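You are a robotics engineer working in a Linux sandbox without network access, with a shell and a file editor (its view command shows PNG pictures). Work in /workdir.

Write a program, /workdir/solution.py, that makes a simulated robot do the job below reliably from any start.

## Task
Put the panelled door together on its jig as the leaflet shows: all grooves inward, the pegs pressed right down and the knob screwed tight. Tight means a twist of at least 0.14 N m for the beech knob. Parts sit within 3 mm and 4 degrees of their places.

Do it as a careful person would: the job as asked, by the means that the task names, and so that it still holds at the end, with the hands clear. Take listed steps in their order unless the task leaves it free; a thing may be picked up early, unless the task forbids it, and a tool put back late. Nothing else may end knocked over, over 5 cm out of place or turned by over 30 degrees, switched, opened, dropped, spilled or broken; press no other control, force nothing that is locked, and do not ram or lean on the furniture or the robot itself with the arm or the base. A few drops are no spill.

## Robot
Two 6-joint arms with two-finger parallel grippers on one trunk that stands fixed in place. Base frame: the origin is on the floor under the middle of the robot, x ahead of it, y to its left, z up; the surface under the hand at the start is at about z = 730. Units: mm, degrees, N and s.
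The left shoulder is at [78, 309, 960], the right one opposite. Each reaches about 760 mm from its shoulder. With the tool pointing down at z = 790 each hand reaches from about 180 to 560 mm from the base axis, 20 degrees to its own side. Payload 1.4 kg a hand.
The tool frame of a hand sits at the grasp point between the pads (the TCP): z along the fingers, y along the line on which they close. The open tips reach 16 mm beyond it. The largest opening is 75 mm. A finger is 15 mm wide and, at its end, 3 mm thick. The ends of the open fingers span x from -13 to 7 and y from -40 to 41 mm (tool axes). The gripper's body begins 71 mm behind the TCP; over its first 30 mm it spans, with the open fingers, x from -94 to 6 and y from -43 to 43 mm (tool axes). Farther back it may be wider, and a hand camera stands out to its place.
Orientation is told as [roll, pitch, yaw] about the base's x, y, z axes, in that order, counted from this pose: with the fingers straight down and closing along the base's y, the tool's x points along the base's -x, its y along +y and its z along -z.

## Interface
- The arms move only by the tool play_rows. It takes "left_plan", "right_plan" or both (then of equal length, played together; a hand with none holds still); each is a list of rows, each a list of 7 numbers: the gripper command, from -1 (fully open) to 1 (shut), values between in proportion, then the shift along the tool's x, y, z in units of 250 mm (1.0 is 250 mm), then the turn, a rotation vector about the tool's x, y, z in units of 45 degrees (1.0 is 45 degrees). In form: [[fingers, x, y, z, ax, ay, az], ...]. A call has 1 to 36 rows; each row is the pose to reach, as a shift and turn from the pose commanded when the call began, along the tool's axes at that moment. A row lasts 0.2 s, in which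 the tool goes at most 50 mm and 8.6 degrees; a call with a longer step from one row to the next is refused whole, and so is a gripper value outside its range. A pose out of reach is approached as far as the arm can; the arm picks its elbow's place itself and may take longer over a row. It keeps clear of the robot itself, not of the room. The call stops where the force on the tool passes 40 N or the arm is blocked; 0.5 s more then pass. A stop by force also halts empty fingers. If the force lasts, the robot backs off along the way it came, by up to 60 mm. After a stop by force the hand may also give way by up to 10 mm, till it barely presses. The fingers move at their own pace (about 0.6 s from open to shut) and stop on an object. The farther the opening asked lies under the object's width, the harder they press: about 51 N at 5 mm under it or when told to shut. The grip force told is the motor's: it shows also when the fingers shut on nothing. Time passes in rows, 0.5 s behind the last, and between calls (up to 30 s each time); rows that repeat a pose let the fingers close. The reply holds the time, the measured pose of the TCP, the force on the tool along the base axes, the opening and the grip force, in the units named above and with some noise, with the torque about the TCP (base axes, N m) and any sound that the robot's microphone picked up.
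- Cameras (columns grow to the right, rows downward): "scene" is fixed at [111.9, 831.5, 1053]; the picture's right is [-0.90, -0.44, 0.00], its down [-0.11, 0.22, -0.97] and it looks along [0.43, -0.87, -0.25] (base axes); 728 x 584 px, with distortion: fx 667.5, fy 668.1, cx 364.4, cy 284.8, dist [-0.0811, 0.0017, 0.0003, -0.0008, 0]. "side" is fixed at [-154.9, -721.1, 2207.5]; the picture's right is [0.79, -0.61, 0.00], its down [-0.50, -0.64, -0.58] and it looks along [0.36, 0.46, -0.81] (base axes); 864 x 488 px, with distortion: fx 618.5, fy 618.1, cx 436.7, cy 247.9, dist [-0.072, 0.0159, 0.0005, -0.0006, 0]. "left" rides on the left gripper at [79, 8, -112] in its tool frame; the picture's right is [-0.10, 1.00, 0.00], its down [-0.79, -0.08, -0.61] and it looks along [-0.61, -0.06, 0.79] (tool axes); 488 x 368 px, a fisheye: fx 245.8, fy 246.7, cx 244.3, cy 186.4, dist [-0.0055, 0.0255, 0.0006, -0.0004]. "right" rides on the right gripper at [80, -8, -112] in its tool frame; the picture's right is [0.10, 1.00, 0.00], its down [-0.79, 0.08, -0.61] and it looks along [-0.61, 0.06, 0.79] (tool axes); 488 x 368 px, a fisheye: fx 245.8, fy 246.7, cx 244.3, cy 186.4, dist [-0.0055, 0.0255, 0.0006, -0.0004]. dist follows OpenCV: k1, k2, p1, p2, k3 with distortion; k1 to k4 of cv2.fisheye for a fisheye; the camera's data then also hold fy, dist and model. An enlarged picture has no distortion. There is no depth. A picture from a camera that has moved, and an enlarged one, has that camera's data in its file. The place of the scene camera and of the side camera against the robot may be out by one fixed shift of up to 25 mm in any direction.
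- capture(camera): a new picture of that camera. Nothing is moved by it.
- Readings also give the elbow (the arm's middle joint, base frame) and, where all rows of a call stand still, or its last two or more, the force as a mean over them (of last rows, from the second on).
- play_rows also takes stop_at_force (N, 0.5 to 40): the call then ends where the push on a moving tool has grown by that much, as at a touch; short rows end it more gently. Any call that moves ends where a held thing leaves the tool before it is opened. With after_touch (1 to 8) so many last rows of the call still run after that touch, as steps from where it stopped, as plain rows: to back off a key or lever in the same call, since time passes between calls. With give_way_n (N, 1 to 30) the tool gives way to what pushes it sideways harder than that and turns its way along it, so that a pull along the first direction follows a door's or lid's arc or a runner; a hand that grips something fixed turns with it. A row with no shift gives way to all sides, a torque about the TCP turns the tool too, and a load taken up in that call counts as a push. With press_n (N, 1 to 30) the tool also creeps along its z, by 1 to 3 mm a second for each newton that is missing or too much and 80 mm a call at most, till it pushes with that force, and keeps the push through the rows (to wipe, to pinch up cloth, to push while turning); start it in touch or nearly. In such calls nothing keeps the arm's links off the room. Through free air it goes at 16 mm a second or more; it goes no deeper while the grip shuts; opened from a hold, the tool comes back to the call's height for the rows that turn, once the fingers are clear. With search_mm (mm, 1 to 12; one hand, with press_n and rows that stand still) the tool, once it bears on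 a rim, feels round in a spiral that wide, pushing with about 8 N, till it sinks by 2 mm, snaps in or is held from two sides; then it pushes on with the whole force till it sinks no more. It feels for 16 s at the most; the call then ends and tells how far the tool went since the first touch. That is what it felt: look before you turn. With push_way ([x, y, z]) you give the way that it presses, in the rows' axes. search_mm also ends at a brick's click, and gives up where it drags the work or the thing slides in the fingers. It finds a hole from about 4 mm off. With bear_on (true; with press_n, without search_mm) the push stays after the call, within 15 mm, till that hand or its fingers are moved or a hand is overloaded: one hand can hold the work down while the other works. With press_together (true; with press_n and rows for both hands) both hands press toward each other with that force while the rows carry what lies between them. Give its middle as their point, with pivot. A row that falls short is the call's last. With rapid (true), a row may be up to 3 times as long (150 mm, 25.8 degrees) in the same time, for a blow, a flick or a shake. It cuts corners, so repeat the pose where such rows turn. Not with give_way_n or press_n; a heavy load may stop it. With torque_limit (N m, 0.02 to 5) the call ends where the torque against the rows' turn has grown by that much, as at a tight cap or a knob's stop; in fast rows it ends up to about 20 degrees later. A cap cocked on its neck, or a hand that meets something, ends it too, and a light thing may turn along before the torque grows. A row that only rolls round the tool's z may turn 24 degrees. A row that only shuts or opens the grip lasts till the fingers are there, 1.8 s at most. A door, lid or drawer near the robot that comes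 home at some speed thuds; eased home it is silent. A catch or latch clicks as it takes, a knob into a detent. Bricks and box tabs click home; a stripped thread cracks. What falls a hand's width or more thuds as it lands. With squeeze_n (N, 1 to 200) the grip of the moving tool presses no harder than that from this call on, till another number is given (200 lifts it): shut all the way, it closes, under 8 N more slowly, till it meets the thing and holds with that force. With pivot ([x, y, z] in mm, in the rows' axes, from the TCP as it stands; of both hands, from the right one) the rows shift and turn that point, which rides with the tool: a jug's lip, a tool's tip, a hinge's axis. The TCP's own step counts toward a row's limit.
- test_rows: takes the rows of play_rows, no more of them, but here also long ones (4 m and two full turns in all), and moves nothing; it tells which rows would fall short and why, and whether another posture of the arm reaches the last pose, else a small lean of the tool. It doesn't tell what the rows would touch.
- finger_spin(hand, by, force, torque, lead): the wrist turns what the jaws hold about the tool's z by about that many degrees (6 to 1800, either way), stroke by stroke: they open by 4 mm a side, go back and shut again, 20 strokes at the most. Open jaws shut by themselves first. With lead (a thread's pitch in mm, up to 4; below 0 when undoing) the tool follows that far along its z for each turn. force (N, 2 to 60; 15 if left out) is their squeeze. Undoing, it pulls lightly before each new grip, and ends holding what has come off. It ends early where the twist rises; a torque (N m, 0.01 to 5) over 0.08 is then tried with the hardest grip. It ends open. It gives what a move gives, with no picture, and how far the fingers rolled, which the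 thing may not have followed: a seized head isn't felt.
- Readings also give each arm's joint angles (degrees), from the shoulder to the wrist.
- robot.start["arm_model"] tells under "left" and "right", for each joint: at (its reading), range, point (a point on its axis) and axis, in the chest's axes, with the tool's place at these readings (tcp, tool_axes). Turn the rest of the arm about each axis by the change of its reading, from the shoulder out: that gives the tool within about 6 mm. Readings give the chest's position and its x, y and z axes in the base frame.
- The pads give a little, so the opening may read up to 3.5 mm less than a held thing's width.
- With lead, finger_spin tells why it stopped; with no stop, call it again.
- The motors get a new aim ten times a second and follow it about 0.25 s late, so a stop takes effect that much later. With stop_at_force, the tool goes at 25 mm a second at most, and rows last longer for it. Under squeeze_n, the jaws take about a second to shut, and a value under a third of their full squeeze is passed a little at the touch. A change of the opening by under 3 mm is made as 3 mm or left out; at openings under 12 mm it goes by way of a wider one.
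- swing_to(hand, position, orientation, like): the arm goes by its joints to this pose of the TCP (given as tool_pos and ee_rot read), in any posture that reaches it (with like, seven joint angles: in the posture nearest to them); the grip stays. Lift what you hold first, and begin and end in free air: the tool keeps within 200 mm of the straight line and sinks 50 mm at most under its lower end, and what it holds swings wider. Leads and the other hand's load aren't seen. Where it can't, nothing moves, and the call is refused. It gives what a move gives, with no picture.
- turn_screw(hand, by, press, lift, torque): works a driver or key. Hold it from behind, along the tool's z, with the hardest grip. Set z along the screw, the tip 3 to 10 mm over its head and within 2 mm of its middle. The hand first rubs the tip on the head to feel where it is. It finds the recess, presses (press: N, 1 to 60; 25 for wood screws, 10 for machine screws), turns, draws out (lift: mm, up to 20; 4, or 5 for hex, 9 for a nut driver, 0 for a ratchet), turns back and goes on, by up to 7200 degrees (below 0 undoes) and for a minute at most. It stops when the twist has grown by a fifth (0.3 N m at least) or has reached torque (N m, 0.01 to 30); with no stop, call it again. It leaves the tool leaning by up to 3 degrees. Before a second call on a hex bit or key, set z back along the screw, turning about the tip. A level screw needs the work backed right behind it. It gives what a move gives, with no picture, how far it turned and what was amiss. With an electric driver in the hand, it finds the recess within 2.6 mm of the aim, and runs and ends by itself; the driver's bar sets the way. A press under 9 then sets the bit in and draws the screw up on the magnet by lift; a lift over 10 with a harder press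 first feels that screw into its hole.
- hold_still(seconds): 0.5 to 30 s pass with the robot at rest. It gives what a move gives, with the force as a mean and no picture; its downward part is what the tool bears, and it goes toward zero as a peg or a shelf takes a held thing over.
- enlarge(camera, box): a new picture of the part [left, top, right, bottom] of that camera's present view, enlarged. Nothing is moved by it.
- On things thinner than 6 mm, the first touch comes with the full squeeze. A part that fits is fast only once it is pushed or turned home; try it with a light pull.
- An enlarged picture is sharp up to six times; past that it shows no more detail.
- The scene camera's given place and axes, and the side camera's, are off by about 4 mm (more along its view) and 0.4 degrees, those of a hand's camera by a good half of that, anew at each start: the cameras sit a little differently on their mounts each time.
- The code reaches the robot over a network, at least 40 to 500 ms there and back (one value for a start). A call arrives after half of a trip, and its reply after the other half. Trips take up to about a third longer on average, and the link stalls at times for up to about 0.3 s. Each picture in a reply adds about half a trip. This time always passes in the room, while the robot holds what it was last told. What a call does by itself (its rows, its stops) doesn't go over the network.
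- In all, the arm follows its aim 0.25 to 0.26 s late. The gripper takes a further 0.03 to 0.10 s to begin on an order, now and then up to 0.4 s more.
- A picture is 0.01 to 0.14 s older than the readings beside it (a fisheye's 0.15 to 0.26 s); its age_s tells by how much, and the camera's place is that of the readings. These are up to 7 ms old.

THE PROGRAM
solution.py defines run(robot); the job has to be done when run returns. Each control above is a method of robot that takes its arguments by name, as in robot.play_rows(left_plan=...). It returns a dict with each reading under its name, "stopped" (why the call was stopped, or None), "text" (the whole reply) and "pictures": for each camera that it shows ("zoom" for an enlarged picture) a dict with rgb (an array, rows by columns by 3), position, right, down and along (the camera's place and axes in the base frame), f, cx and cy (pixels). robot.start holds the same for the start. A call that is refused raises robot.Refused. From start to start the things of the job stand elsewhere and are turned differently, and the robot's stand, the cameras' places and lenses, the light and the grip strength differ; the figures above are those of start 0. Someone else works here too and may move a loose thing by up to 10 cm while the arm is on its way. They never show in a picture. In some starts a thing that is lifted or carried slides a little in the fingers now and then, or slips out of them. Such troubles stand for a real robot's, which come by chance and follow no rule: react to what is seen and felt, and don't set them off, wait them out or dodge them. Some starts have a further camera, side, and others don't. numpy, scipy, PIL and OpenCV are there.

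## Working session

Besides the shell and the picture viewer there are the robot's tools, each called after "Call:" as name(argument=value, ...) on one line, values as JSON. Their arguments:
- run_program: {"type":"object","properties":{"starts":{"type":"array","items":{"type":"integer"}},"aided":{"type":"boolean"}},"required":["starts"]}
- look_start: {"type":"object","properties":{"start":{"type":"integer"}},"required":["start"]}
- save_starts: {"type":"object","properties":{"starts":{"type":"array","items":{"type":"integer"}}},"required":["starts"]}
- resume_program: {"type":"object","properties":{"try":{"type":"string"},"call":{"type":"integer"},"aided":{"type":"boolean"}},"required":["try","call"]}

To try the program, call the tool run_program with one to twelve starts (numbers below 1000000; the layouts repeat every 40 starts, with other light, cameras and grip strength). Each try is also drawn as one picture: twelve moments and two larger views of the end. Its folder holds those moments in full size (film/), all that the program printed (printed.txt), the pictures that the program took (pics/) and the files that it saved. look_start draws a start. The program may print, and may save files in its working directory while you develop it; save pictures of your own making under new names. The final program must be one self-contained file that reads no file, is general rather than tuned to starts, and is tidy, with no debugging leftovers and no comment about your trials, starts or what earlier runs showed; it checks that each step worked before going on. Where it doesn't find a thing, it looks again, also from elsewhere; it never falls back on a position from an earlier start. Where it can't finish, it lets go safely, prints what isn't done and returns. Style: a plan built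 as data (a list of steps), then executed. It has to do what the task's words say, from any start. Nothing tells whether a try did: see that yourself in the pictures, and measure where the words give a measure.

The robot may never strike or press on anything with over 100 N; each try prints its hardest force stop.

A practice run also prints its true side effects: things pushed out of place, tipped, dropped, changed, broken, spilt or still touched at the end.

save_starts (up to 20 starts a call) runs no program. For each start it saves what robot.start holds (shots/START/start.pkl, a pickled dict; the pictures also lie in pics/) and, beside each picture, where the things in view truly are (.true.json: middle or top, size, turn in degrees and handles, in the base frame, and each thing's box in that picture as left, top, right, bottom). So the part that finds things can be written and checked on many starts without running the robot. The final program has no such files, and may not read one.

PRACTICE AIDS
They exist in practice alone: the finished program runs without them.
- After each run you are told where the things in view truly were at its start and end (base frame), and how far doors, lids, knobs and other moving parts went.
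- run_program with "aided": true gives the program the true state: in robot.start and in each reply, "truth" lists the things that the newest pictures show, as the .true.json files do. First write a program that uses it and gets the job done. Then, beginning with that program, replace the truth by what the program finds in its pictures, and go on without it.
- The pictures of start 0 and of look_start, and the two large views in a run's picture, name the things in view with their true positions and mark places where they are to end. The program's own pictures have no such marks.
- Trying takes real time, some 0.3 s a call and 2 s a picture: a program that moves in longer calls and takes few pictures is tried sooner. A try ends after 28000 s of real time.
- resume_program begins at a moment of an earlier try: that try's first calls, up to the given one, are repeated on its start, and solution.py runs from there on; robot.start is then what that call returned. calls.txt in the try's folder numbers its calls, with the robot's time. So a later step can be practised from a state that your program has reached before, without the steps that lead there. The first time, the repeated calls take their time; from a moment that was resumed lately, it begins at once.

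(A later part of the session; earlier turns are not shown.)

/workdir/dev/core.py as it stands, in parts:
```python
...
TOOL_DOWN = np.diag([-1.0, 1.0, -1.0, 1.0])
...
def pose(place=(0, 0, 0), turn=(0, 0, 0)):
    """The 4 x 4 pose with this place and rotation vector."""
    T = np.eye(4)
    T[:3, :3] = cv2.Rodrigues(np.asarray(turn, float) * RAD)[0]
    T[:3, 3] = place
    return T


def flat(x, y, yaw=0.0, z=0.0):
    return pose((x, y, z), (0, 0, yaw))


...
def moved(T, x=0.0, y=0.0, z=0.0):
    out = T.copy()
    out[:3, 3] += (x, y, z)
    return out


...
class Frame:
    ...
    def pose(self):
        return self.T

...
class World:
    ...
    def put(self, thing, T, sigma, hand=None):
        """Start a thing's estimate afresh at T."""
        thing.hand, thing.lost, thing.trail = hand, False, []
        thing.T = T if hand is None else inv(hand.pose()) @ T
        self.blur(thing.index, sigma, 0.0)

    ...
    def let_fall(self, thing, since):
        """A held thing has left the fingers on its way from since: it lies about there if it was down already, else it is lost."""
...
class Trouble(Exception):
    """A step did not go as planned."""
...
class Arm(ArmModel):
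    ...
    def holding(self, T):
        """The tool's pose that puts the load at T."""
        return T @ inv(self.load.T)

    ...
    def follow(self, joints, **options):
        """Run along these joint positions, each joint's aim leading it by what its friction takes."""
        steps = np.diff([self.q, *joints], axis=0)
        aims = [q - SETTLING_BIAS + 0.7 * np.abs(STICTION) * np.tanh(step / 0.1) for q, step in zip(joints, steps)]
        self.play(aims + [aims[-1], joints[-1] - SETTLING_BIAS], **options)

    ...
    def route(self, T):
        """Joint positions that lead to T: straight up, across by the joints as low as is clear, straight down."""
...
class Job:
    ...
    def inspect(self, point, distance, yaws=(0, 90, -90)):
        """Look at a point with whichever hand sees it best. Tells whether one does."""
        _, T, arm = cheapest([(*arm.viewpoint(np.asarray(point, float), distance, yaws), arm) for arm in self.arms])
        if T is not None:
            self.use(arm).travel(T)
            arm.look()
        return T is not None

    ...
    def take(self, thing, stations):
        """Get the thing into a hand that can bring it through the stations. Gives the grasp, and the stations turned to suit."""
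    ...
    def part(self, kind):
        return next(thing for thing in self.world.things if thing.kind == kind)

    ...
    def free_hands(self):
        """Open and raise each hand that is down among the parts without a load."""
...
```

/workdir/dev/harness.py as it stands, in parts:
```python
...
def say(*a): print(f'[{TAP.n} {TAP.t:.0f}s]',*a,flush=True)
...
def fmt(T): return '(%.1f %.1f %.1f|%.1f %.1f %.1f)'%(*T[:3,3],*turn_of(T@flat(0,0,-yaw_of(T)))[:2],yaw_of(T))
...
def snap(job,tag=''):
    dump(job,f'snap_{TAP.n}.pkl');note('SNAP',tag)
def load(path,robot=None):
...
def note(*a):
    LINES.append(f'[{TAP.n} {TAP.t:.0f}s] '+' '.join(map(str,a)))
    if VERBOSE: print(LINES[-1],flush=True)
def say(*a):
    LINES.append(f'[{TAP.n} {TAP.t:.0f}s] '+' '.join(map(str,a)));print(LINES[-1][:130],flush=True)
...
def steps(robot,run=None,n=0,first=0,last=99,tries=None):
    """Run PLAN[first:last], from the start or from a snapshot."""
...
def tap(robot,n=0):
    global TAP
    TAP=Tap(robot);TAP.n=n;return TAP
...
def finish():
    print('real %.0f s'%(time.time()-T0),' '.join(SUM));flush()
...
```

```bash
cd /workdir; cat dev/src/5_arm.py; cat dev/harness.py
```

```text
# ------------------------------------------------------------------ moving an arm

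# The joints stick by about this many degrees. A fading shake of that size lets them settle on their aim.
STICTION = np.array([0.3, 0.72, -0.6, 0.6, 0.66, 0.52])
SETTLING_BIAS = np.array([-0.05, 0.02, 0.15, -0.05, -0.06, -0.08])
STIFFNESS = np.array([80, 80, 80, 11, 11, 11]) * 1000 * RAD    # N mm per degree
PARKED = (270, 420, 1000)


class Trouble(Exception):
    """A step did not go as planned."""


class Stopped(Trouble):
    """The robot ended a move early."""


def hand_points(gap):
    """Points on the fingers, the gripper's body and the camera, in the tool frame, with a radius each."""
    points = []
    for sign in (-1, 1):
        sections = finger_corners(gap, sign)
        for a, b in zip(sections, sections[1:]):
            for corners in np.linspace(a, b, 2, endpoint=False):
                count = 2 + int((corners[2, 0] - corners[0, 0]) / 14)
                points += [np.linspace(corners[k], corners[k + 2], count) for k in (0, 1)]
    fingers = np.concatenate(points)
    body = np.array(list(itertools.product((-94, -60, -26, 8), (-45, 0, 45), (-60, -100))))
    balls = np.array([(79, 0, -118, 28), (45, 0, -118, 12), (-44, 0, -130, 32), (-44, 0, -180, 38), (-44, 0, -240, 45)])
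    return np.r_[fingers, body, balls[:, :3]], np.r_[np.zeros(len(fingers)), np.full(len(body), 3), balls[:, 3]]


def distances(shape, T, points):
    """Signed distance of each point to a shape at pose T."""
    p = apply(inv(T), points)[:, None]
    beyond = np.maximum(shape.boxes[:, :, 0] - p, p - shape.boxes[:, :, 1])
    return (np.linalg.norm(np.maximum(beyond, 0), axis=2) + np.minimum(beyond.max(2), 0)).min(1)


def rows_between(A, B, mm, degrees):
    return max(1, math.ceil(max(np.linalg.norm(A[:3, 3] - B[:3, 3]) / mm, np.linalg.norm(turn_of(inv(A) @ B)) / degrees)))


class Arm(ArmModel):
    """One arm: its moves, its looks and what it may bump into."""

    def __init__(self, robot, world, name):
        start = robot.start
        tool = from_reading(start[name + "_tool_pos"], start[name + "_ee_rot"])
        super().__init__(world, 1 if name == "left" else -1, tool, View(start["pictures"][name]).given)
        self.robot, self.name = robot, name
        self.command, self.grip, self.load, self.reply, self.views = None, -1.0, None, start, []
        self.idle, self.grasp, self.other = False, None, None
        self.lag = {"home": 1.8, "aside": -1.0}    # by how much a pushed part stays behind the fingertips' readings

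    # -- what is possible

    def reach(self, T, margin=2.0):
        """Joint readings for T if the arm can comfortably get there, else None."""
        q = self.joints_for(T)
        if q is not None and q[2] > 31 and (q > JOINT_LIMITS[:, 0] + margin).all() and (q < JOINT_LIMITS[:, 1] - margin).all():
            return q
        return None

    def stretch(self, T):
        """A cost for how near the arm comes to its limits at T; inf beyond them."""
        q = self.reach(T)
        if q is None:
            return math.inf
        margin = np.minimum(q - JOINT_LIMITS[:, 0], JOINT_LIMITS[:, 1] - q).min()
        return (max(0, 75 - q[2]) / 20) ** 2 + max(0, 10 - margin) / 4 + (q[4] / 90 - 1) ** 2 + (q[5] / 150) ** 2 + 0.5 * self.idle

    def room(self, points, radii, things):
        """The least distance of these balls from the pedestal, the leaflet and the things, given as (shape, pose)."""
        x, y, z = points.T
        leaflet = np.maximum(0.89 * (196 + 0.51 * z - x), np.maximum(np.abs(y) - 400, z - 260))
        least = min((leaflet - radii).min(), (distances(SHAPES["pedestal"], self.world.base.T, points) - radii).min() - 4)
        low = z - radii < 60
        for shape, T in things:
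            if low.any() and np.linalg.norm(points[low] - T[:3, 3], axis=1).min() < shape.length + shape.width:
                least = min(least, (distances(shape, T, points[low]) - radii[low]).min())
        return least

    def allowance(self, q, gap):
        """How far the hand is, by its readings, from where the robot holds it off its own pedestal and shoulder."""
        T = forward(self.side, q)
        if T[0, 3] > 330:
            return math.inf
        points, radii = hand_points(gap)
        camera = np.linalg.norm(apply(T, (79, 0, -118))[:2] - self.shoulder[:2, 3])
        return min(camera - 88, (distances(SHAPES["pedestal"], np.eye(4), apply(T, points)) - radii).min() - 3)

    def clearance(self, T, gap, things):
        (points, radii), q = hand_points(gap), self.joints_for(T)
        points = apply(T, points)
        return -math.inf if q is None or points[:, 2].min() < 0.5 else min(self.room(points, radii, things), self.allowance(q, gap))

    def hidden(self, T, point):
        """Whether, with the tool at T, the pedestal stands between the camera and this point's surroundings."""
        eye = apply(T, self.mount.T[:3, 3])
        return cast([self.world.base], eye, unit(point + ring(25, 0, 4) - eye))[2].max() >= 0

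    def obstacles(self, *but):
        return self.world.solids(self.world.board, *but)

    def carried_points(self):
        points, radii = hand_points(self.gap)
        if self.load is not None:
            points = np.r_[points, apply(self.load.T, self.load.shape.edges[::2])]
        return points, np.pad(radii, (0, len(points) - len(radii)))

    # -- the robot's calls

    def note(self, reply):
        self.reply, self.gap = reply, reply[self.name + "_finger_gap"]
        self.world.heard += str(reply.get("heard", ""))
        self.set_reading(from_reading(reply[self.name + "_tool_pos"], reply[self.name + "_ee_rot"]))

    def play(self, joints, **options):
        """Run through these joint positions, a row each."""
        weight = np.array([0, 0, 0 if self.load is None else self.load.shape.weight])
        aims = [forward(self.side, q + self.give(q, weight)) for q in joints]
        while aims:
            if self.command is None:
                self.resume()
            poses = [self.command]
            while aims and len(poses) + rows_between(poses[-1], aims[0], 45, 8) <= 37:
                poses += blend(poses[-1], aims[0], rows_between(poses[-1], aims.pop(0), 45, 8))
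            self.command = poses[-1]
            self.send([(D[:3, 3], turn_of(D)) for D in inv(poses[0]) @ poses[1:]], **options)

    def send(self, steps, **options):
        """Play rows. Where they are stopped or fall short, the arms' aims are no longer known."""
        rows = [[self.grip, *(np.divide(shift, 250).tolist()), *(np.divide(turn, 45).tolist())] for shift, turn in steps]
        since = self.load and self.load.pose()
        self.note(self.robot.play_rows(**{self.name + "_plan": rows}, **options))
        stopped = self.reply["stopped"]
        if stopped or "out of reach" in self.reply["text"]:
            self.command = self.other.command = None
        if stopped and self.load is not None:
            self.note(self.robot.play_rows(**{self.name + "_plan": [[self.grip] + [0.0] * 6] * 5}))
        if self.load is not None and self.gap < self.grasp.width - 5:
            thing, self.load = self.load, None
            self.world.let_fall(thing, since)
            raise Trouble(f"the {thing.kind} slipped out of the fingers")
        if stopped:
            raise Stopped(f"the {self.name} arm was {stopped}")

    def resume(self):
        """Make the arm's aim known again, by aiming at where it stands."""
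        self.command = forward(self.side, self.q)
        place, angles = to_reading(self.command)
        with contextlib.suppress(self.robot.Refused):
            self.note(self.robot.swing_to(hand=self.name, position=place, orientation=angles, like=self.reply[self.name + "_joint angles"]))

    def twist(self):
        """The torque about the vertical that the hand feels, in N m."""
        return self.reply[self.name + "_moment"][2]

    def set_gap(self, gap, **options):
        self.grip = float(np.clip(1 - gap / 37.5, -1, 1))
        self.send([(np.zeros(3), np.zeros(3))] * 2, **options)

    # -- moves in the board's frame

    def line(self, A, B, mm):
        return [self.nearest(T) for T in blend(A, B, rows_between(A, B, mm, mm / 2.5))]

    def inward(self, T):
        return unit((self.world.base.T @ self.shoulder)[:2, 3] - T[:2, 3])

    def nearest(self, T):
        """Joint readings for T, drawn in a little if the arm would be stretched straight there."""
        for back in range(12):
            q = self.joints_for(moved(T, *(back * self.inward(T))))
            if q is not None and q[2] > 19:
                return q
        raise Trouble(f"the {self.name} arm can't reach that far")

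    def give(self, q, force):
        """How far beyond q the joints must aim for the fingertips to push with this force."""
        T, points, axes = chain(self.side, q)
        return (np.cross(apply(T, (0, 0, 10)) - points, force @ self.stand()[:3, :3]) * axes).sum(1) / STIFFNESS

    def aim(self, T, force=(0, 0, 0)):
        q = self.nearest(T)
        return q + self.give(q, np.asarray(force, float))

    def holding(self, T):
        """The tool's pose that puts the load at T."""
        return T @ inv(self.load.T)

    def shaken(self, q, rows=10, size=2.4):
        return [q - SETTLING_BIAS + STICTION * a * (-1) ** k for k, a in enumerate(np.linspace(size, 0.7, rows))] + [q - SETTLING_BIAS]

    def trembling(self, joints, size=1.2):
        return [q - SETTLING_BIAS + STICTION * size * (-1) ** k for k, q in enumerate(joints)] + [joints[-1] - SETTLING_BIAS]

    def follow(self, joints, **options):
        """Run along these joint positions, each joint's aim leading it by what its friction takes."""
        steps = np.diff([self.q, *joints], axis=0)
        aims = [q - SETTLING_BIAS + 0.7 * np.abs(STICTION) * np.tanh(step / 0.1) for q, step in zip(joints, steps)]
        self.play(aims + [aims[-1], joints[-1] - SETTLING_BIAS], **options)

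    def slide(self, T, mm=6.0):
        """Go straight to T, so many mm a row."""
        self.follow(self.line(self.pose(), T, mm))

    def tap(self, high, low):
        """Go up to high, and come down to low with every joint moving one way only, so that it lands alike each time."""
        q0, q1, band = self.nearest(high), self.nearest(low), np.abs(STICTION)
        way = np.where(q1 - q0 > band / 2, 1, -1)
        run_up = q0 - way * band * 2.2 * (np.abs(q1 - q0) < 2.5 * band)
        self.play([run_up] * 3 + [q0 + (q1 - q0) * s + 0.8 * way * band - SETTLING_BIAS for s in (0, 0.25, 0.5, 0.7, 0.87, 1)])

    def press(self, T, forces, aside=0.0):
        """Press down at T, ever harder till something snaps, and ease off again."""
        force = 0
        for force in itertools.takewhile(lambda _: "snap" not in self.world.heard, forces):
            self.play(self.trembling([self.aim(T, (aside, 0, -force))] * 5))
            if self.pose()[2, 3] < T[2, 3] - 6 - force / 5:
                break
        self.play(self.trembling([self.aim(T, (0, 0, -force * share)) for share in (0.6, 0.3, 0, 0)]))

    def settle(self, T, tolerance=1.0, tries=3, lead=()):
        """Come to rest at T. Gives the error that is left, in mm."""
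        q, trim = self.nearest(T), np.zeros(6)
        for _ in range(tries):
            self.play([*lead, *self.shaken(q + trim)])
            error = np.linalg.norm(self.pose()[:3, 3] - T[:3, 3])
            if error < tolerance:
                break
            trim, lead = (trim + 0.7 * (q - self.q)).clip(-1, 1), ()
        return error

    def raised(self, T, height, points):
        """T lifted till the lowest of these points is that high, and shifted if it must be: into reach, or clear of the pedestal."""
        up = moved(T, z=height - apply(T, points)[:, 2].min())
        if up[2, 3] <= T[2, 3] and self.joints_for(T) is not None:
            return T
        way = self.inward(T) if self.reach(up, 0) is None else self.world.base.T[:2, 0]
        for shift in range(0, 80, 4):
            U = moved(up, *(shift * way))
            if self.reach(U, 0) is not None:
                spare = [self.allowance(q, self.gap) for q in self.line(T, U, 12)]
                if (spare > np.minimum(8, spare[0] + 2 * np.arange(len(spare)) - 4)).all():
                    return U
        return None

    def route(self, T):
        """Joint positions that lead to T: straight up, across by the joints as low as is clear, straight down."""
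        here, (points, radii), things = self.pose(), self.carried_points(), self.obstacles()
        best = None
        for height in (16, 34, 50, 75, 110, 150):
            start, end = self.raised(here, height, points), self.raised(T, height, points)
            if start is None or end is None:
                continue
            q0, q1 = self.joints_for(start), self.joints_for(end)
            count = max(rows_between(start, end, 22, 6), math.ceil(np.abs(q1 - q0).max() / 7))
            across = [q0 + (q1 - q0) * (0.5 - 0.5 * math.cos(s)) for s in np.linspace(0, math.pi, math.ceil(1.25 * count) + 1)]
            placed = [apply(self.pose_at(q), points) for q in across]
            least = [min(self.room(p, radii, things), p[:, 2].min(), self.allowance(q, self.gap) + 8) for p, q in zip(placed, across)]
            spare = min(np.subtract(least, np.minimum(11, np.linspace(least[0], least[-1], len(least)) + 3 * (height > 40))))
            spare = min(spare, min(least) - (11 if height < 40 else 0))
            if best is None or spare > best[0]:
                best = spare, self.line(here, start, 10) + across[1:] + self.line(end, T, 8)
            if spare > -3.5 * (height > 40):
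                return best[1]
        if best is None or best[0] < -8:
            raise Trouble(f"the {self.name} arm finds no clear way")
        return best[1]

    def travel(self, T):
        self.follow(self.route(T))

    def park(self):
        T = self.world.base.T @ moved(TOOL_DOWN, PARKED[0], PARKED[1] * self.side, PARKED[2])
        if np.linalg.norm(self.pose()[:3, 3] - T[:3, 3]) > 50:
            self.travel(T)

    # -- looking

    def shoot(self, details=()):
        """A picture of the hand's camera, and enlarged ones around these points."""
        wide = View(self.robot.capture(camera=self.name)["pictures"][self.name])
        views = [wide]
        for point in details:
            px = wide.project(apply(inv(self.camera()), [point]))[0]
            corner = (px - 100).clip(0, wide.size - 200).round().astype(int).tolist()
            reply = self.robot.enlarge(camera=self.name, box=corner + [c + 200 for c in corner])
            views.append(View(reply["pictures"]["zoom"]))
        return views

    def look(self, *details):
        self.views = self.shoot(details)
        return self.world.take_in(self, self.views)

    def viewpoint(self, point, distance, yaws):
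        """The best tool pose from which the camera sees this point clear of the fingers, with its cost."""
        options = []
        for (rank, yaw), pitch, lean in itertools.product(enumerate(yaws), (10, 0, -12, -25), (0, -15, 15)):
            T = flat(0, 0, yaw) @ pose(turn=(0, pitch, 0)) @ pose(turn=(lean, 0, 0)) @ TOOL_DOWN
            T[:3, 3] = point - apply(T, self.mount.T[:3, 3] + distance * unit(np.array([-0.25, 0, 1])))
            q = self.reach(T, 6)
            if q is not None and q[2] > 40 and self.clearance(T, 75, self.obstacles()) > 15:
                options.append((rank + abs(pitch - 5) / 8 + abs(lean) / 6 + abs(q[0] - 15) / 25 + 20 * self.hidden(T, point), T))
        return min(options, key=lambda option: option[0], default=(math.inf, None))

"""Development wrapper: logs calls, saves overlays and snapshots for resume_program."""
import os,sys,time,pickle,copy
os.environ.setdefault('OMP_NUM_THREADS','1')
import numpy as np
import core,dbg
from core import *
np.set_printoptions(precision=2,suppress=True,linewidth=200)
class Tap:
    def __init__(s,robot): s.r=robot;s.start=robot.start;s.Refused=robot.Refused;s.n=0;s.t=0;s.log=[];s.truth=robot.start.get('truth')
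    def __getattr__(s,k):
        f=getattr(s.r,k)
        def g(**kw):
            s.n+=1;r=f(**kw);s.t=r.get('time',s.t)
            if r.get('truth'): s.truth=r['truth']
            s.log.append((s.n,k,kw,{a:b for a,b in r.items() if a!='pictures'}))
            if 'out of reach' in r.get('text',''): note('  !!',[l for l in r['text'].split('\n') if 'out of reach' in l][0][:170])
            if r.get('stopped') or r.get('heard'): (note if r.get('heard')=='snap' or 'torque_limit' in kw else say)('  !!',k,str(r.get('stopped')).split('; the comm')[0],r.get('heard'))
            return r
        return g
TAP=None
def say(*a): print(f'[{TAP.n} {TAP.t:.0f}s]',*a,flush=True)
def ab(k): return ''.join(w[0] for w in k.split())
def fmt(T): return '(%.1f %.1f %.1f|%.1f %.1f %.1f)'%(*T[:3,3],*turn_of(T@flat(0,0,-yaw_of(T)))[:2],yaw_of(T))
def dump(job,name):
    objs=[job]+job.arms;keep=[o.robot for o in objs];rep=[(a.reply,getattr(a,'views',None)) for a in job.arms];ed=job.world.__dict__.pop('edges',None)
    for o in objs: o.robot=None
    for a in job.arms: a.reply={k:v for k,v in a.reply.items() if k!='pictures'};a.views=None
    sh={t:t.shape for t in job.world.things}
    for t in sh: t.shape=None
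    pickle.dump(job,open(name,'wb'))
    for t in sh: t.shape=sh[t]
    for o,k in zip(objs,keep): o.robot=k
    for a,(r,v) in zip(job.arms,rep): a.reply,a.views=r,v
    job.world.edges=ed
def snap(job,tag=''):
    dump(job,f'snap_{TAP.n}.pkl');note('SNAP',tag)
def load(path,robot=None):
    job=pickle.load(open(path,'rb'))
    for o in [job]+job.arms: o.robot=robot
    for t in job.world.things: t.shape=SHAPES[t.kind]
    class R: start=pickle.load(open('/workdir/shots/0/start.pkl','rb'))
    fresh=Job(R)
    for o,f in zip([job,job.world]+job.arms+job.world.things,[fresh,fresh.world]+fresh.arms+[fresh.world.jig]*30):
        for k,v in vars(f).items(): vars(o).setdefault(k,v)
    if job.worker not in job.arms: job.worker=job.arms[0]
    job.arms[1].other,job.arms[0].other=job.arms
    for t in job.world.things:
        if t is not job.world.jig and hasattr(t,'misses'): t.misses=t.misses.copy()
    return job
VERBOSE=0;OVERLAY=True;LINES=[]
def note(*a):
    LINES.append(f'[{TAP.n} {TAP.t:.0f}s] '+' '.join(map(str,a)))
    if VERBOSE: print(LINES[-1],flush=True)
def say(*a):
    LINES.append(f'[{TAP.n} {TAP.t:.0f}s] '+' '.join(map(str,a)));print(LINES[-1][:130],flush=True)
_ne=core.World.normal_equations
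def ne(W,arm,edges,scale): W.edges=edges;return _ne(W,arm,edges,scale)
core.World.normal_equations=ne
_take=core.World.take_in
def take_in(W,arm,views):
    T0=arm.pose();f=_take(W,arm,views);D=arm.pose()[:3,3]-T0[:3,3]
    if TAP is None: return f
    bad=' '.join(f'{ab(k.kind)}:{v.count}/{v.share:.2f}/{v.worst:.1f}' for k,v in f.items() if (v.count>15 and (v.share<.8 or v.worst<.6) or k is arm.load or k is FOCUS[0]) and k.kind!='board')
    t=arm.load or FOCUS[0]
    note(' look',arm.name[0],fmt(arm.pose()@TOOL_DOWN),'corr',D.round(1),bad,(('L' if arm.load else 'F')+fmt(t.pose())) if t else '',np.array(arm.reply[arm.name+'_ft_force']),arm.gap)
    if OVERLAY: dbg.save(dbg.overlay(W,arm,views,1.3),f'look_{TAP.n:04d}.jpg')
    return f
core.World.take_in=take_in
FOCUS=[None]
def trace(name,show):
    f=getattr(core.Job,name)
    def g(self,*a,**k):
        note('>',name,show(*a,**k));r=f(self,*a,**k)
        if isinstance(r,bool): note('<',name,r)
        return r
    setattr(core.Job,name,g)
def _g(g,*a,**k): FOCUS[0]=g.thing;return f'{g.thing.kind} {g.arm.name} off{g.offset:.0f} tilt{g.tilt}'
for n in ('pick','put_down','feed','release'): trace(n,_g)
_tap=core.Arm.tap
def _tp(a,hi,lo):
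    _tap(a,hi,lo);L=a.load.T if a.load else np.eye(4);note('  tap aim',(lo@L)[:3,3].round(1),'got',(a.pose()@L)[:3,3].round(1),a.reply[a.name+'_ft_force'])
core.Arm.tap=_tp
def _p(t,point,way): FOCUS[0]=t;return f'{t.kind} at{np.round(point,1)} by{np.round(way,1)}'
trace('push',_p)
_att=core.Job.attempt
def attempt(job,name,step,args):
    k=[p[0] for p in PLAN].index(name);dump(job,f'snap_{TAP.n}.pkl');n0=TAP.n;t0=TAP.t
    note('=====',k,name)
    _att(job,name,step,args)
    note('DONE',k,name,f'(from {n0})',fmt(FOCUS[0].pose()) if FOCUS[0] else '');SUM.append(f'{k}@{n0}');flush()
core.Job.attempt=attempt
SUM=[]
core.print=lambda *a: say(*a)
def steps(robot,run=None,n=0,first=0,last=99,tries=None):
    """Run PLAN[first:last], from the start or from a snapshot."""
    r=tap(robot,n)
    if tries: core.TRIES=tries
    try:
        job=load(f'/workdir/runs/{run}/snap_{n}.pkl',r) if run else Job(r)
        for p in PLAN[first:last]: job.attempt(*p)
        snap(job)
        if last>=len(PLAN): job.finish()
    except (Trouble,robot.Refused) as e: say('TROUBLE',e);snap(job);job.finish()
    finally: finish()
def flush():
    pickle.dump(TAP.log,open('log.pkl','wb'));open('trace.txt','w').write('\n'.join(LINES)+'\n')
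def tap(robot,n=0):
    global TAP
    TAP=Tap(robot);TAP.n=n;return TAP
T0=time.time()
def finish():
    print('real %.0f s'%(time.time()-T0),' '.join(SUM));flush()
def things(job):
    for t in job.world.things[2:]: print('  ',t.kind,'LOST' if t.lost else fmt(t.pose()))
```

```bash
cd /workdir; cat > dev/drops.py <<'EOF'
"""Dev only: let go of things in mid carry to see where they end."""
from harness import *
def drop(job,thing,stations,rng,row=None):
    for _ in range(3):
        was=thing.T
        try: grasp,turned=job.take(thing,stations);break
        except Trouble as e:
            say(e);job.world.put(thing,was,(0.7,0.7,0,0,0,0));job.free_hands()
    arm=grasp.arm
    way=arm.route(arm.holding(moved(turned[0],z=0)))
    k=row if row is not None else int(rng.integers(2,max(3,min(len(way),18))))
    since=thing.pose();send=arm.send
    def opened(steps,**o):
        rows=[[1.0 if i<k else 0.2,*(np.divide(s,250).tolist()),*(np.divide(t,45).tolist())] for i,(s,t) in enumerate(steps[:k+3])]
        arm.note(arm.robot.play_rows(**{arm.name+'_plan':rows}));arm.command=arm.other.command=None
        arm.load=None;job.world.let_fall(thing,since);raise Trouble('dropped')
    arm.send=opened
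    try: arm.follow(way)
    except Trouble: pass
    del arm.send
    say('dropped',thing.kind,'row',k,'of',len(way),'hand',fmt(arm.pose()@TOOL_DOWN))
EOF
cat > solution.py <<'EOF'
import sys;sys.path.insert(0,'/workdir/dev')
from drops import *
def run(robot):
    r=tap(robot,378);job=load('/workdir/runs/046_start278/snap_378.pkl',r);rng=np.random.default_rng(1)
    try:
        pegs=[t for t in job.world.things if t.kind=='peg']
        for peg,(x,y),row in zip(pegs,((-90,138),(66,138),(-90,-138),(66,-138)),(12,8,3,7)):
            drop(job,peg,[flat(x,y,0,34),flat(x,y,0,14)],rng,row)
            job.free_hands();job.inspect((*peg.T[:2,3],10),260,(90,-90,0))
        knob=job.part('knob');drop(job,knob,[flat(-93,26,0,46),flat(-93,26,0,23)],rng,8);job.free_hands()
        for spot in ((0,-305),(0,-100),(0,100),(-100,-110),(-100,-330)): job.inspect((*spot,10),290,(90,-90,0))
        snap(job);print(r.truth[-1])
    finally: finish()
EOF
```

```text
(no output)
```

Call:
resume_program(try="046_start278", call=378, aided=true)

```text
start 278: the program ran to its end; ended at 1023 s after 72 calls; force stops 0; side effects: none; picture: runs/048_start278/film.png
truly, at the start (base frame, mm): knob stile middle [532.0, 55.0, 766.0], turned -90.0 degrees; end rail middle [447.0, 277.0, 760.0], turned -90.0 degrees; end rail middle [447.0, 417.0, 760.0], turned -90.0 degrees; middle rail middle [447.0, 347.0, 760.0], turned -90.0 degrees; long muntin middle [309.0, 345.0, 760.0], turned -90.0 degrees; short muntin middle [247.0, 325.0, 760.0], turned -90.0 degrees; long panel middle [513.0, -230.0, 759.0], turned -90.0 degrees; short panel middle [337.0, -177.0, 759.0], turned -90.0 degrees; long panel middle [426.0, -230.0, 759.0], turned -90.0 degrees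; short panel middle [337.0, -294.0, 759.0], turned -90.0 degrees; walnut peg middle [257.0, -150.0, 769.0], turned -90.0 degrees; walnut peg middle [257.0, -188.0, 769.0], turned -90.0 degrees; walnut peg middle [257.0, -226.0, 769.0], turned -90.0 degrees; walnut peg middle [257.0, -264.0, 769.0], turned -90.0 degrees; beech knob middle [257.0, -317.0, 765.0], turned -90.0 degrees; door jig board middle [385.0, 55.0, 747.0], turned -90.0 degrees
truly, at the end (base frame, mm): knob stile middle [293.0, 55.0, 766.0], turned -90.0 degrees; end rail middle [374.0, -86.0, 760.0], turned -90.0 degrees; end rail middle [374.0, 195.0, 760.0], turned 90.0 degrees; middle rail middle [374.0, 81.0, 760.0], turned -90.0 degrees; long muntin middle [374.0, -2.0, 760.0], turned 90.0 degrees; short muntin middle [374.0, 137.0, 760.0], turned 90.0 degrees; long panel middle [335.0, -1.0, 759.0], turned -90.0 degrees; short panel middle [412.0, 137.0, 759.0], turned -90.0 degrees; long panel middle [412.0, -2.0, 759.0], turned -90.0 degrees; short panel middle [335.0, 137.0, 759.0], turned -90.0 degrees; walnut peg middle [311.0, 88.0, 775.0], turned 128.0 degrees; walnut peg middle [307.0, -159.0, 755.0], turned 132.0 degrees; walnut peg middle [269.0, -227.0, 769.0], turned 1.0 degrees; walnut peg middle [355.0, -199.0, 755.0], turned -66.0 degrees; beech knob middle [307.0, -259.0, 765.0], turned -94.0 degrees; door jig board middle [385.0, 55.0, 747.0], turned -90.0 degrees
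[387 870s] dropped peg row 12 of 22 hand (-77.4 68.5 72.8|0.5 0.1 -14.6)
[400 901s] dropped peg row 8 of 34 hand (-87.2 -183.7 79.1|-3.1 3.9 24.2)
[414 933s] dropped peg row 3 of 11 hand (-92.6 -200.0 72.8|-0.1 0.1 32.8)
[425 955s] dropped peg row 7 of 17 hand (12.0 -203.1 81.8|0.1 -0.1 -24.4)
[436 981s] dropped knob row 8 of 26 hand (-47.4 -249.5 76.0|0.1 0.1 -4.6)
{'name': 'door jig board', 'centre': [385.0, 55.0, 747.0], 'size': [800.0, 346.0, 34.0], 'yaw': -90.0, 'tilt': 0, 'foot_top_z': [730.0, 764.0]}
real 131 s
```

```bash
cd /workdir; ls runs/048_start278 runs/048_start278/pics | head -70; cat dev/src/3_vision.py
```

```text
runs/048_start278:
calls.txt
film
film.png
log.pkl
look_0381.jpg
look_0386.jpg
look_0390.jpg
look_0393.jpg
look_0399.jpg
look_0406.jpg
look_0409.jpg
look_0413.jpg
look_0417.jpg
look_0420.jpg
look_0424.jpg
look_0428.jpg
look_0431.jpg
look_0435.jpg
look_0439.jpg
look_0441.jpg
look_0445.jpg
look_0448.jpg
look_0450.jpg
pics
printed.txt
snap_450.pkl
solution.py
trace.txt

runs/048_start278/pics:
426_left.json
426_left.png
429_left.json
429_left.png
434_left.json
434_left.png
438_left.json
438_left.png
441_left.json
441_left.png
448_left.json
448_left.png
455_right.json
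455_right.png
458_right.json
458_right.png
462_right.json
462_right.png
466_right.json
466_right.png
470_right.json
470_right.png
474_right.json
474_right.png
478_right.json
478_right.png
481_right.json
481_right.png
485_right.json
485_right.png
489_right.json
489_right.png
491_right.json
491_right.png
496_left.json
496_left.png
499_right.json
499_right.png
501_right.json

# ------------------------------------------------------------------ pictures

class View:
    """One picture with its lens, and the part of it that the hand's own gripper leaves free."""

    def __init__(self, picture):
        self.rgb = picture["rgb"]
        self.size = np.array(self.rgb.shape[1::-1])
        self.f = np.array([picture["f"], picture.get("fy", picture["f"])])
        self.centre = np.array([picture["cx"], picture["cy"]])
        self.fisheye = picture.get("model") == "fisheye"
        self.dist = np.array(picture.get("dist", [0, 0, 0, 0]), float)
        u, _, v = np.linalg.svd(np.array([picture["right"], picture["down"], picture["along"]], float).T)
        self.given = pose(picture["position"])
        self.given[:3, :3] = u @ v
        self.wood = self.rgb.astype(np.float32) @ np.float32([0.9, 0.3, -0.45])
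        self.free = np.ones(self.rgb.shape[:2], np.uint8)
        self.camera, self.contrast = self.given, 20.0

    def bend(self, angle):
        a2, k = angle * angle, self.dist
        return 1 + a2 * (k[0] + a2 * (k[1] + a2 * (k[2] + a2 * k[3])))

    def project(self, points):
        if self.fisheye:
            r = np.hypot(points[:, 0], points[:, 1]) + 1e-9
            angle = np.arctan2(r, points[:, 2])
            scale = angle * self.bend(angle) / r
        else:
            scale = 1 / np.maximum(points[:, 2], 1.0)
            scale *= 1 + self.dist[0] * np.minimum((points[:, :2] ** 2).sum(1) * scale ** 2, 1.5)
        return points[:, :2] * scale[:, None] * self.f + self.centre

    def rays(self, pixels):
        u = (pixels - self.centre) / self.f
        if not self.fisheye:
            return unit(np.c_[u, np.ones(len(u))])
        angle = r = np.hypot(*u.T) + 1e-9
        for _ in range(5):
            angle = r / self.bend(angle)
        return np.c_[u * (np.sin(angle) / r)[:, None], np.cos(angle)]

    def shows(self, points, margin=4, masked=True):
        """Pixels of points in the camera's frame, and which of them are in sight."""
        px = self.project(points)
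        ok = (points[:, 2] > 0.42 * np.linalg.norm(points, axis=1)) & ((px > margin) & (px < self.size - 1 - margin)).all(1)
        if masked:
            ok[ok] = self.free[px[ok, 1].round().astype(int), px[ok, 0].round().astype(int)] > 0
        return px, ok

    def hide_gripper(self, mount, gap):
        slabs = [np.r_[a, b] for sign in (-1, 1) for c in [finger_corners(gap, sign)] for a, b in zip(c, c[1:])]
        slabs += [np.array(list(itertools.product((-94, 8), (y, y + 23), (-59, -100)))) for y in (-46, -23, 0, 23)]
        for corners in slabs:
            hull = cv2.convexHull(self.project(apply(inv(mount), corners)).clip(-5000, 5000).round().astype(np.int32))
            cv2.fillConvexPoly(self.free, hull, 0)
        self.free = cv2.erode(self.free, np.ones((3, 3), np.uint8), iterations=int(2 + self.f[0] / 130))

    def sample(self, image, pixels):
        p = pixels.astype(np.float32)
        return cv2.remap(image, p[..., 0], p[..., 1], cv2.INTER_CUBIC, borderMode=cv2.BORDER_REPLICATE)

    def edge_profiles(self, pixels, normals, reach):
        """Steps along each normal, and by how many percent the picture gets lighter across each step."""
        steps = np.arange(-reach - 1.25, reach + 1.3, 0.5)
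        along = np.c_[normals[:, 1], -normals[:, 0]]
        line = pixels[:, None] + steps[:, None] * normals[:, None]
        level = sum(self.sample(self.wood, line + k * along[:, None]) for k in (-1.3, 0, 1.3)) / 3
        return (steps[3:] + steps[:-3]) / 2, (level[:, 3:] - level[:, :-3]) * 100 / (level.mean(1, keepdims=True).clip(0) + 15)


def plan_map(views, grid, screens, board=None):
    """The pictures laid on a level grid of points: 1 where it is light, -1 where dark, 0 where unseen.

    Where the board's points are given, light means lighter than the board nearby, which holds in a shadow too.
    """
    total, weight = np.zeros(grid.shape[:2], np.float32), np.full(grid.shape[:2], 1e-9, np.float32)
    for view in views:
        local = apply(inv(view.camera), grid.reshape(-1, 3))
        px, ok = view.shows(local)
        steep = (view.camera[2, 3] - grid[0, 0, 2]) / np.linalg.norm(local, axis=1)
        ok &= steep > (0 if board is None else 0.7)
        ok[ok] = cast(screens, view.camera[:3, 3], unit(local[ok]) @ view.camera[:3, :3].T)[2] < 0
        if ok.sum() > 500:
            seen = ok.reshape(total.shape)
            level = np.maximum(view.sample(view.wood, px.clip(-1e4, 1e4).reshape(*total.shape, 2)), 0) + 5
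            if board is None:
                dark, light = np.percentile(level[seen], (8, 95))
                signed = 4 * (level - dark) / max(light - dark, 0.6 * dark) - 2
            else:
                ground = np.where(seen, cv2.blur(level, (3, 3)), np.float32(999)) * board
                signed = (np.log(level / (cv2.morphologyEx(ground, cv2.MORPH_OPEN, np.ones((35, 35))) + 1)) - 0.5) / 0.25 * board
            w = seen * steep.reshape(total.shape) ** 10
            total += w * signed.clip(-1, 1)
            weight += w
    return total / weight


def level_grid(xs, ys, z, step):
    x, y = np.meshgrid(np.arange(*xs, step), np.arange(*ys, step), indexing="ij")
    return np.dstack([x, y, np.full(x.shape, float(z))])


def footprint(shape, T, grid, grow=0.0):
    """Which grid points lie under the shape at pose T."""
    p = apply(inv(T), grid.reshape(-1, 3))[:, None, :2]
    inside = (p > shape.boxes[:, :2, 0] - grow) & (p < shape.boxes[:, :2, 1] + grow)
    return inside.all(2).any(1).reshape(grid.shape[:2])


def best_match(image, grid, radius, yaws, zones):
    """The score and pose at which a pattern fits the plan map best.

    zones(patch, T) gives, for the pattern at pose T, pairs of a sign (1 for light) and the patch's points in that zone.
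    """
    step = grid[1, 0, 0] - grid[0, 0, 0]
    half = step * math.ceil(radius / step)
    patch = level_grid((-half, half + 1), (-half, half + 1), 0, step)
    found = []
    for yaw in yaws:
        pattern = zones(patch, flat(0, 0, yaw))
        kernel = sum(sign * zone / zone.sum() for sign, zone in pattern) / len(pattern)
        score = cv2.filter2D(image, -1, kernel.astype(np.float32), borderType=cv2.BORDER_CONSTANT)
        i, j = np.unravel_index(score.argmax(), score.shape)
        found.append((score[i, j], flat(*grid[i, j, :2], yaw)))
    return max(found, key=lambda match: match[0])


def board_zones(patch, T):
    """Light table beside the board, dark between its ends, the light stile and fence, the dark work area."""
    x, y, _ = apply(inv(T), patch).transpose(2, 0, 1)
    y = np.abs(y)
    return [(1, (np.abs(x) < 150) & (y > 405) & (y < 445)), (-1, (np.abs(x) < 170) & (y > 330) & (y < 398)),
            (1, (x > 178) & (x < 210) & (y < 400)), (1, (x > 50) & (x < 100) & (y < 170)),
            (-1, (x > -170) & (x < 45) & (y < 170)), (-1, (x > 0) & (x < 45) & (y < 170)),
            (-1, (x > 40) & (x < 170) & (y > 176) & (y < 205))]


def likely_places(shape, image, grid):
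    """The poses at which the plan map best shows a light footprint of this shape within a dark rim."""
    def zones(patch, T):
        return [(1, footprint(shape, T, patch)), (-1, footprint(shape, T, patch, 10) & ~footprint(shape, T, patch, 2))]

    untried = np.ones(image.shape, bool)
    for _ in range(3):
        score, T = best_match(image * untried, grid, shape.length / 2 + 20, [0] if shape.round else range(0, 180, 5), zones)
        if score > 0.3:
            untried &= ~footprint(shape, T, grid)
            yield T


def box_hits(boxes, origin, ways):
    """For each ray and box the distance to it (inf for a miss) and the axis of the face that is hit."""
    t = (boxes - origin[:, None]) / np.where(np.abs(ways) < 1e-9, 1e-9, ways)[:, None, :, None]
    near, far = np.minimum(t[..., 0], t[..., 1]), np.maximum(t[..., 0], t[..., 1]).min(2)
    enter = near.max(2)
    return np.where((enter < far) & (enter > 0), enter, np.inf), near.argmax(2)


def cast(things, origin, ways, skip=None):
    """Distance, tone and index of what each ray meets first; beyond the board lies the light table.

    With skip, that thing is left out and the holes count too: this gives the background of its outline.
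    """
    depth, tone, which = np.full(len(ways), np.inf), np.full(len(ways), TOP), np.full(len(ways), -1)
    for k, thing in enumerate(things):
        if k == skip:
            continue
        back = inv(thing.pose())
        start, local = apply(back, origin), ways @ back[:3, :3].T
        i = np.nonzero(box_hits(thing.shape.bounds[None], start, local)[0][:, 0] < depth)[0]
        reach, axis = box_hits(thing.shape.boxes, start, local[i])
        box, row = reach.argmin(1), np.arange(len(i))
        nearer = reach[row, box] < depth[i]
        i, box, row = i[nearer], box[nearer], row[nearer]
        depth[i], which[i] = reach[row, box], k
        tone[i] = thing.shape.tones[box, (axis[row, box] == 2).astype(int)]
        for *middle, radius in thing.shape.holes if skip is not None else ():
            tone[i[np.linalg.norm(start + local[i] * depth[i, None] - middle, axis=1) < radius + 1.5]] = UNSURE
    return depth, tone, which


class Edges:
    """Edge points of one body in one view, with picture normals that point from dark to light.

    Sharp points lie right against the dark; the others have a side face of unknown brightness beside them.
    """

    def __init__(self, view, body, points, normals, sharp):
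        self.view, self.body, self.points, self.normals, self.sharp = view, body, points, normals, sharp
        self.found = self.strength = None

    def linearise(self):
        """Pixels, their change along the normals for a twist of the body, and pixels per mm."""
        world = apply(self.body.pose(), self.points)
        local = apply(inv(self.view.camera), world)
        px = self.view.project(local)
        slope = np.stack([((self.view.project(local + 0.01 * axis) - px) * self.normals).sum(1) / 0.01
                          for axis in self.view.camera[:3, :3]], 1)
        return px, np.c_[slope, np.cross(world, slope)], np.linalg.norm(slope, axis=1)

    def search(self, reach):
        px = self.view.project(apply(inv(self.view.camera) @ self.body.pose(), self.points))
        steps, rise = self.view.edge_profiles(px, self.normals, reach)
        k = (rise * np.exp(-0.4 * (steps / reach) ** 2))[:, 1:-1].argmax(1) + 1
        before, peak, after = (rise[np.arange(len(k)), k + d] for d in (-1, 0, 1))
        offset = 0.25 * (before - after) / np.minimum(before - 2 * peak + after, -1e-6)
        self.found = (px * self.normals).sum(1) + steps[k] + offset.clip(-0.5, 0.5)
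        self.strength = np.where(np.abs(offset) < 0.5, peak, 0)


def picture_normals(view, local, ways):
    along = unit(view.project(local + 0.1 * ways) - view.project(local))
    return np.c_[-along[:, 1], along[:, 0]]


def seen_at(view, things, pixels, skip=None):
    return cast(things, view.camera[:3, 3], view.rays(pixels) @ view.camera[:3, :3].T, skip)[:2]


def box_edges(view, things, wanted):
    """The edges of the wanted things where the camera should see a light top against something darker."""
    pieces = []
    for k, thing in enumerate(things):
        if thing in wanted and not thing.shape.round:
            T = inv(view.camera) @ thing.pose()
            local = apply(T, thing.shape.edges)
            px, ok = view.shows(local)
            normals = picture_normals(view, local[ok], thing.shape.edge_ways[ok] @ T[:3, :3].T)
            pieces.append((np.full(ok.sum(), k), thing.shape.edges[ok], np.linalg.norm(local[ok], axis=1), normals, px[ok]))
    if not pieces:
        return []
    owner, points, distance, normals, px = map(np.concatenate, zip(*pieces))
    (depth0, tone0), (depth1, tone1) = (seen_at(view, things, px + offset * normals) for offset in (-0.04, 0.04))
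    on_edge = np.minimum(np.abs(depth0 - distance), np.abs(depth1 - distance)) < 1.2
    dark, light = np.minimum(tone0, tone1), np.maximum(tone0, tone1)
    normals *= np.sign(tone1 - tone0)[:, None]
    i = np.nonzero(on_edge & (dark >= 0) & (dark < TOP) & (light == TOP))[0]
    below, above = (seen_at(view, things, px[i] + offset * normals[i])[1] for offset in (-2.5, 2.5))
    sharp = np.zeros(len(owner), bool)
    sharp[i] = (below == DARK) & (dark[i] == DARK)
    i = i[(above == TOP) & (below != TOP)]
    return [Edges(view, things[k], points[j], normals[j], sharp[j]) for k in np.unique(owner[i]) for j in [i[owner[i] == k]]]


def marked_edges(view, things, body, points, ways, outward, tone, skip=None, masked=True):
    """Outline points of something of this tone that show against the opposite tone."""
    T = inv(view.camera) @ body.pose()
    local = apply(T, points)
    px, ok = view.shows(local, masked=masked)
    normals = picture_normals(view, local, ways @ T[:3, :3].T)
    normals *= np.sign(((view.project(local + 0.1 * outward @ T[:3, :3].T) - px) * normals).sum(1))[:, None]
    for offset in (0.3, 3.0):
        depth, behind = seen_at(view, things, px + offset * normals, skip)
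        ok &= (behind == TOP - tone) & (depth > np.linalg.norm(local, axis=1) - 1.5 * offset - 1)
    return [Edges(view, body, points[ok], normals[ok] * (1 if tone == DARK else -1), ok[ok])] if ok.any() else []


def round_outline(shape, eye):
    """Points, directions and outward normals of the outline of a turned part seen from eye."""
    axis = unit(np.array([0, 0, shape.height / 2]) - eye)
    a = unit(np.cross(axis, (0.6, 0.8, 0.01)))
    rays = shape.skin - eye
    plane = np.c_[rays @ a, rays @ np.cross(axis, a)] / (rays @ axis)[:, None]
    loop = shape.skin[cv2.convexHull((plane * 1000).astype(np.float32), returnPoints=False).ravel()]
    ways = np.roll(loop, -1, 0) - loop
    run = np.r_[0, np.cumsum(np.linalg.norm(ways, axis=1))]
    at = np.arange(0, run[-1], 2.0)
    k = np.searchsorted(run, at, "right") - 1
    at, k = (v[(loop[k, 2] > shape.waist) == (loop[k, 2] + ways[k, 2] > shape.waist)] for v in (at, k))
    points = loop[k] + unit(ways[k]) * (at - run[k])[:, None]
    outward = unit(np.cross(ways[k], points - eye))
    return points, unit(ways[k]), outward * np.sign((outward * (points - loop.mean(0))).sum(1))[:, None]


def expected_edges(view, things, wanted):
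    edges = box_edges(view, things, wanted)
    for k, thing in enumerate(things):
        if thing in wanted and thing.shape.round:
            outline = round_outline(thing.shape, apply(inv(thing.pose()), view.camera[:3, 3]))
            lit = (outline[2][:, 2] < 0.1) | (thing.hand is None) | (thing.shape.tone == DARK)    # the hand shades the top
            edges += marked_edges(view, things, thing, *(v[lit] for v in outline), thing.shape.tone, skip=k)
        elif thing in wanted and thing.shape.holes:
            points = np.concatenate([ring(r, z, 16, x, y) for x, y, z, r in thing.shape.holes])
            outward = np.tile(ring(1, 0), (len(thing.shape.holes), 1))
            edges += marked_edges(view, things, thing, points, np.cross((0, 0, 1), outward), outward, DARK)
    return edges


def finger_edges(view, things, hand):
    points, ways, outward = [], [], []
    for sign, (line, out) in itertools.product((-1, 1), zip(FINGER_OUTLINES, (-1, 1))):
        ends = np.array(line, float) * (1, sign, 1)
        points.append(np.linspace(*ends, 8))
        ways.append(np.tile(unit(ends[1] - ends[0]), (8, 1)))
        outward.append(np.tile((0, sign * out, 0), (8, 1)))
    return marked_edges(view, things, hand, *map(np.concatenate, (points, ways, outward)), DARK, masked=False)
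```

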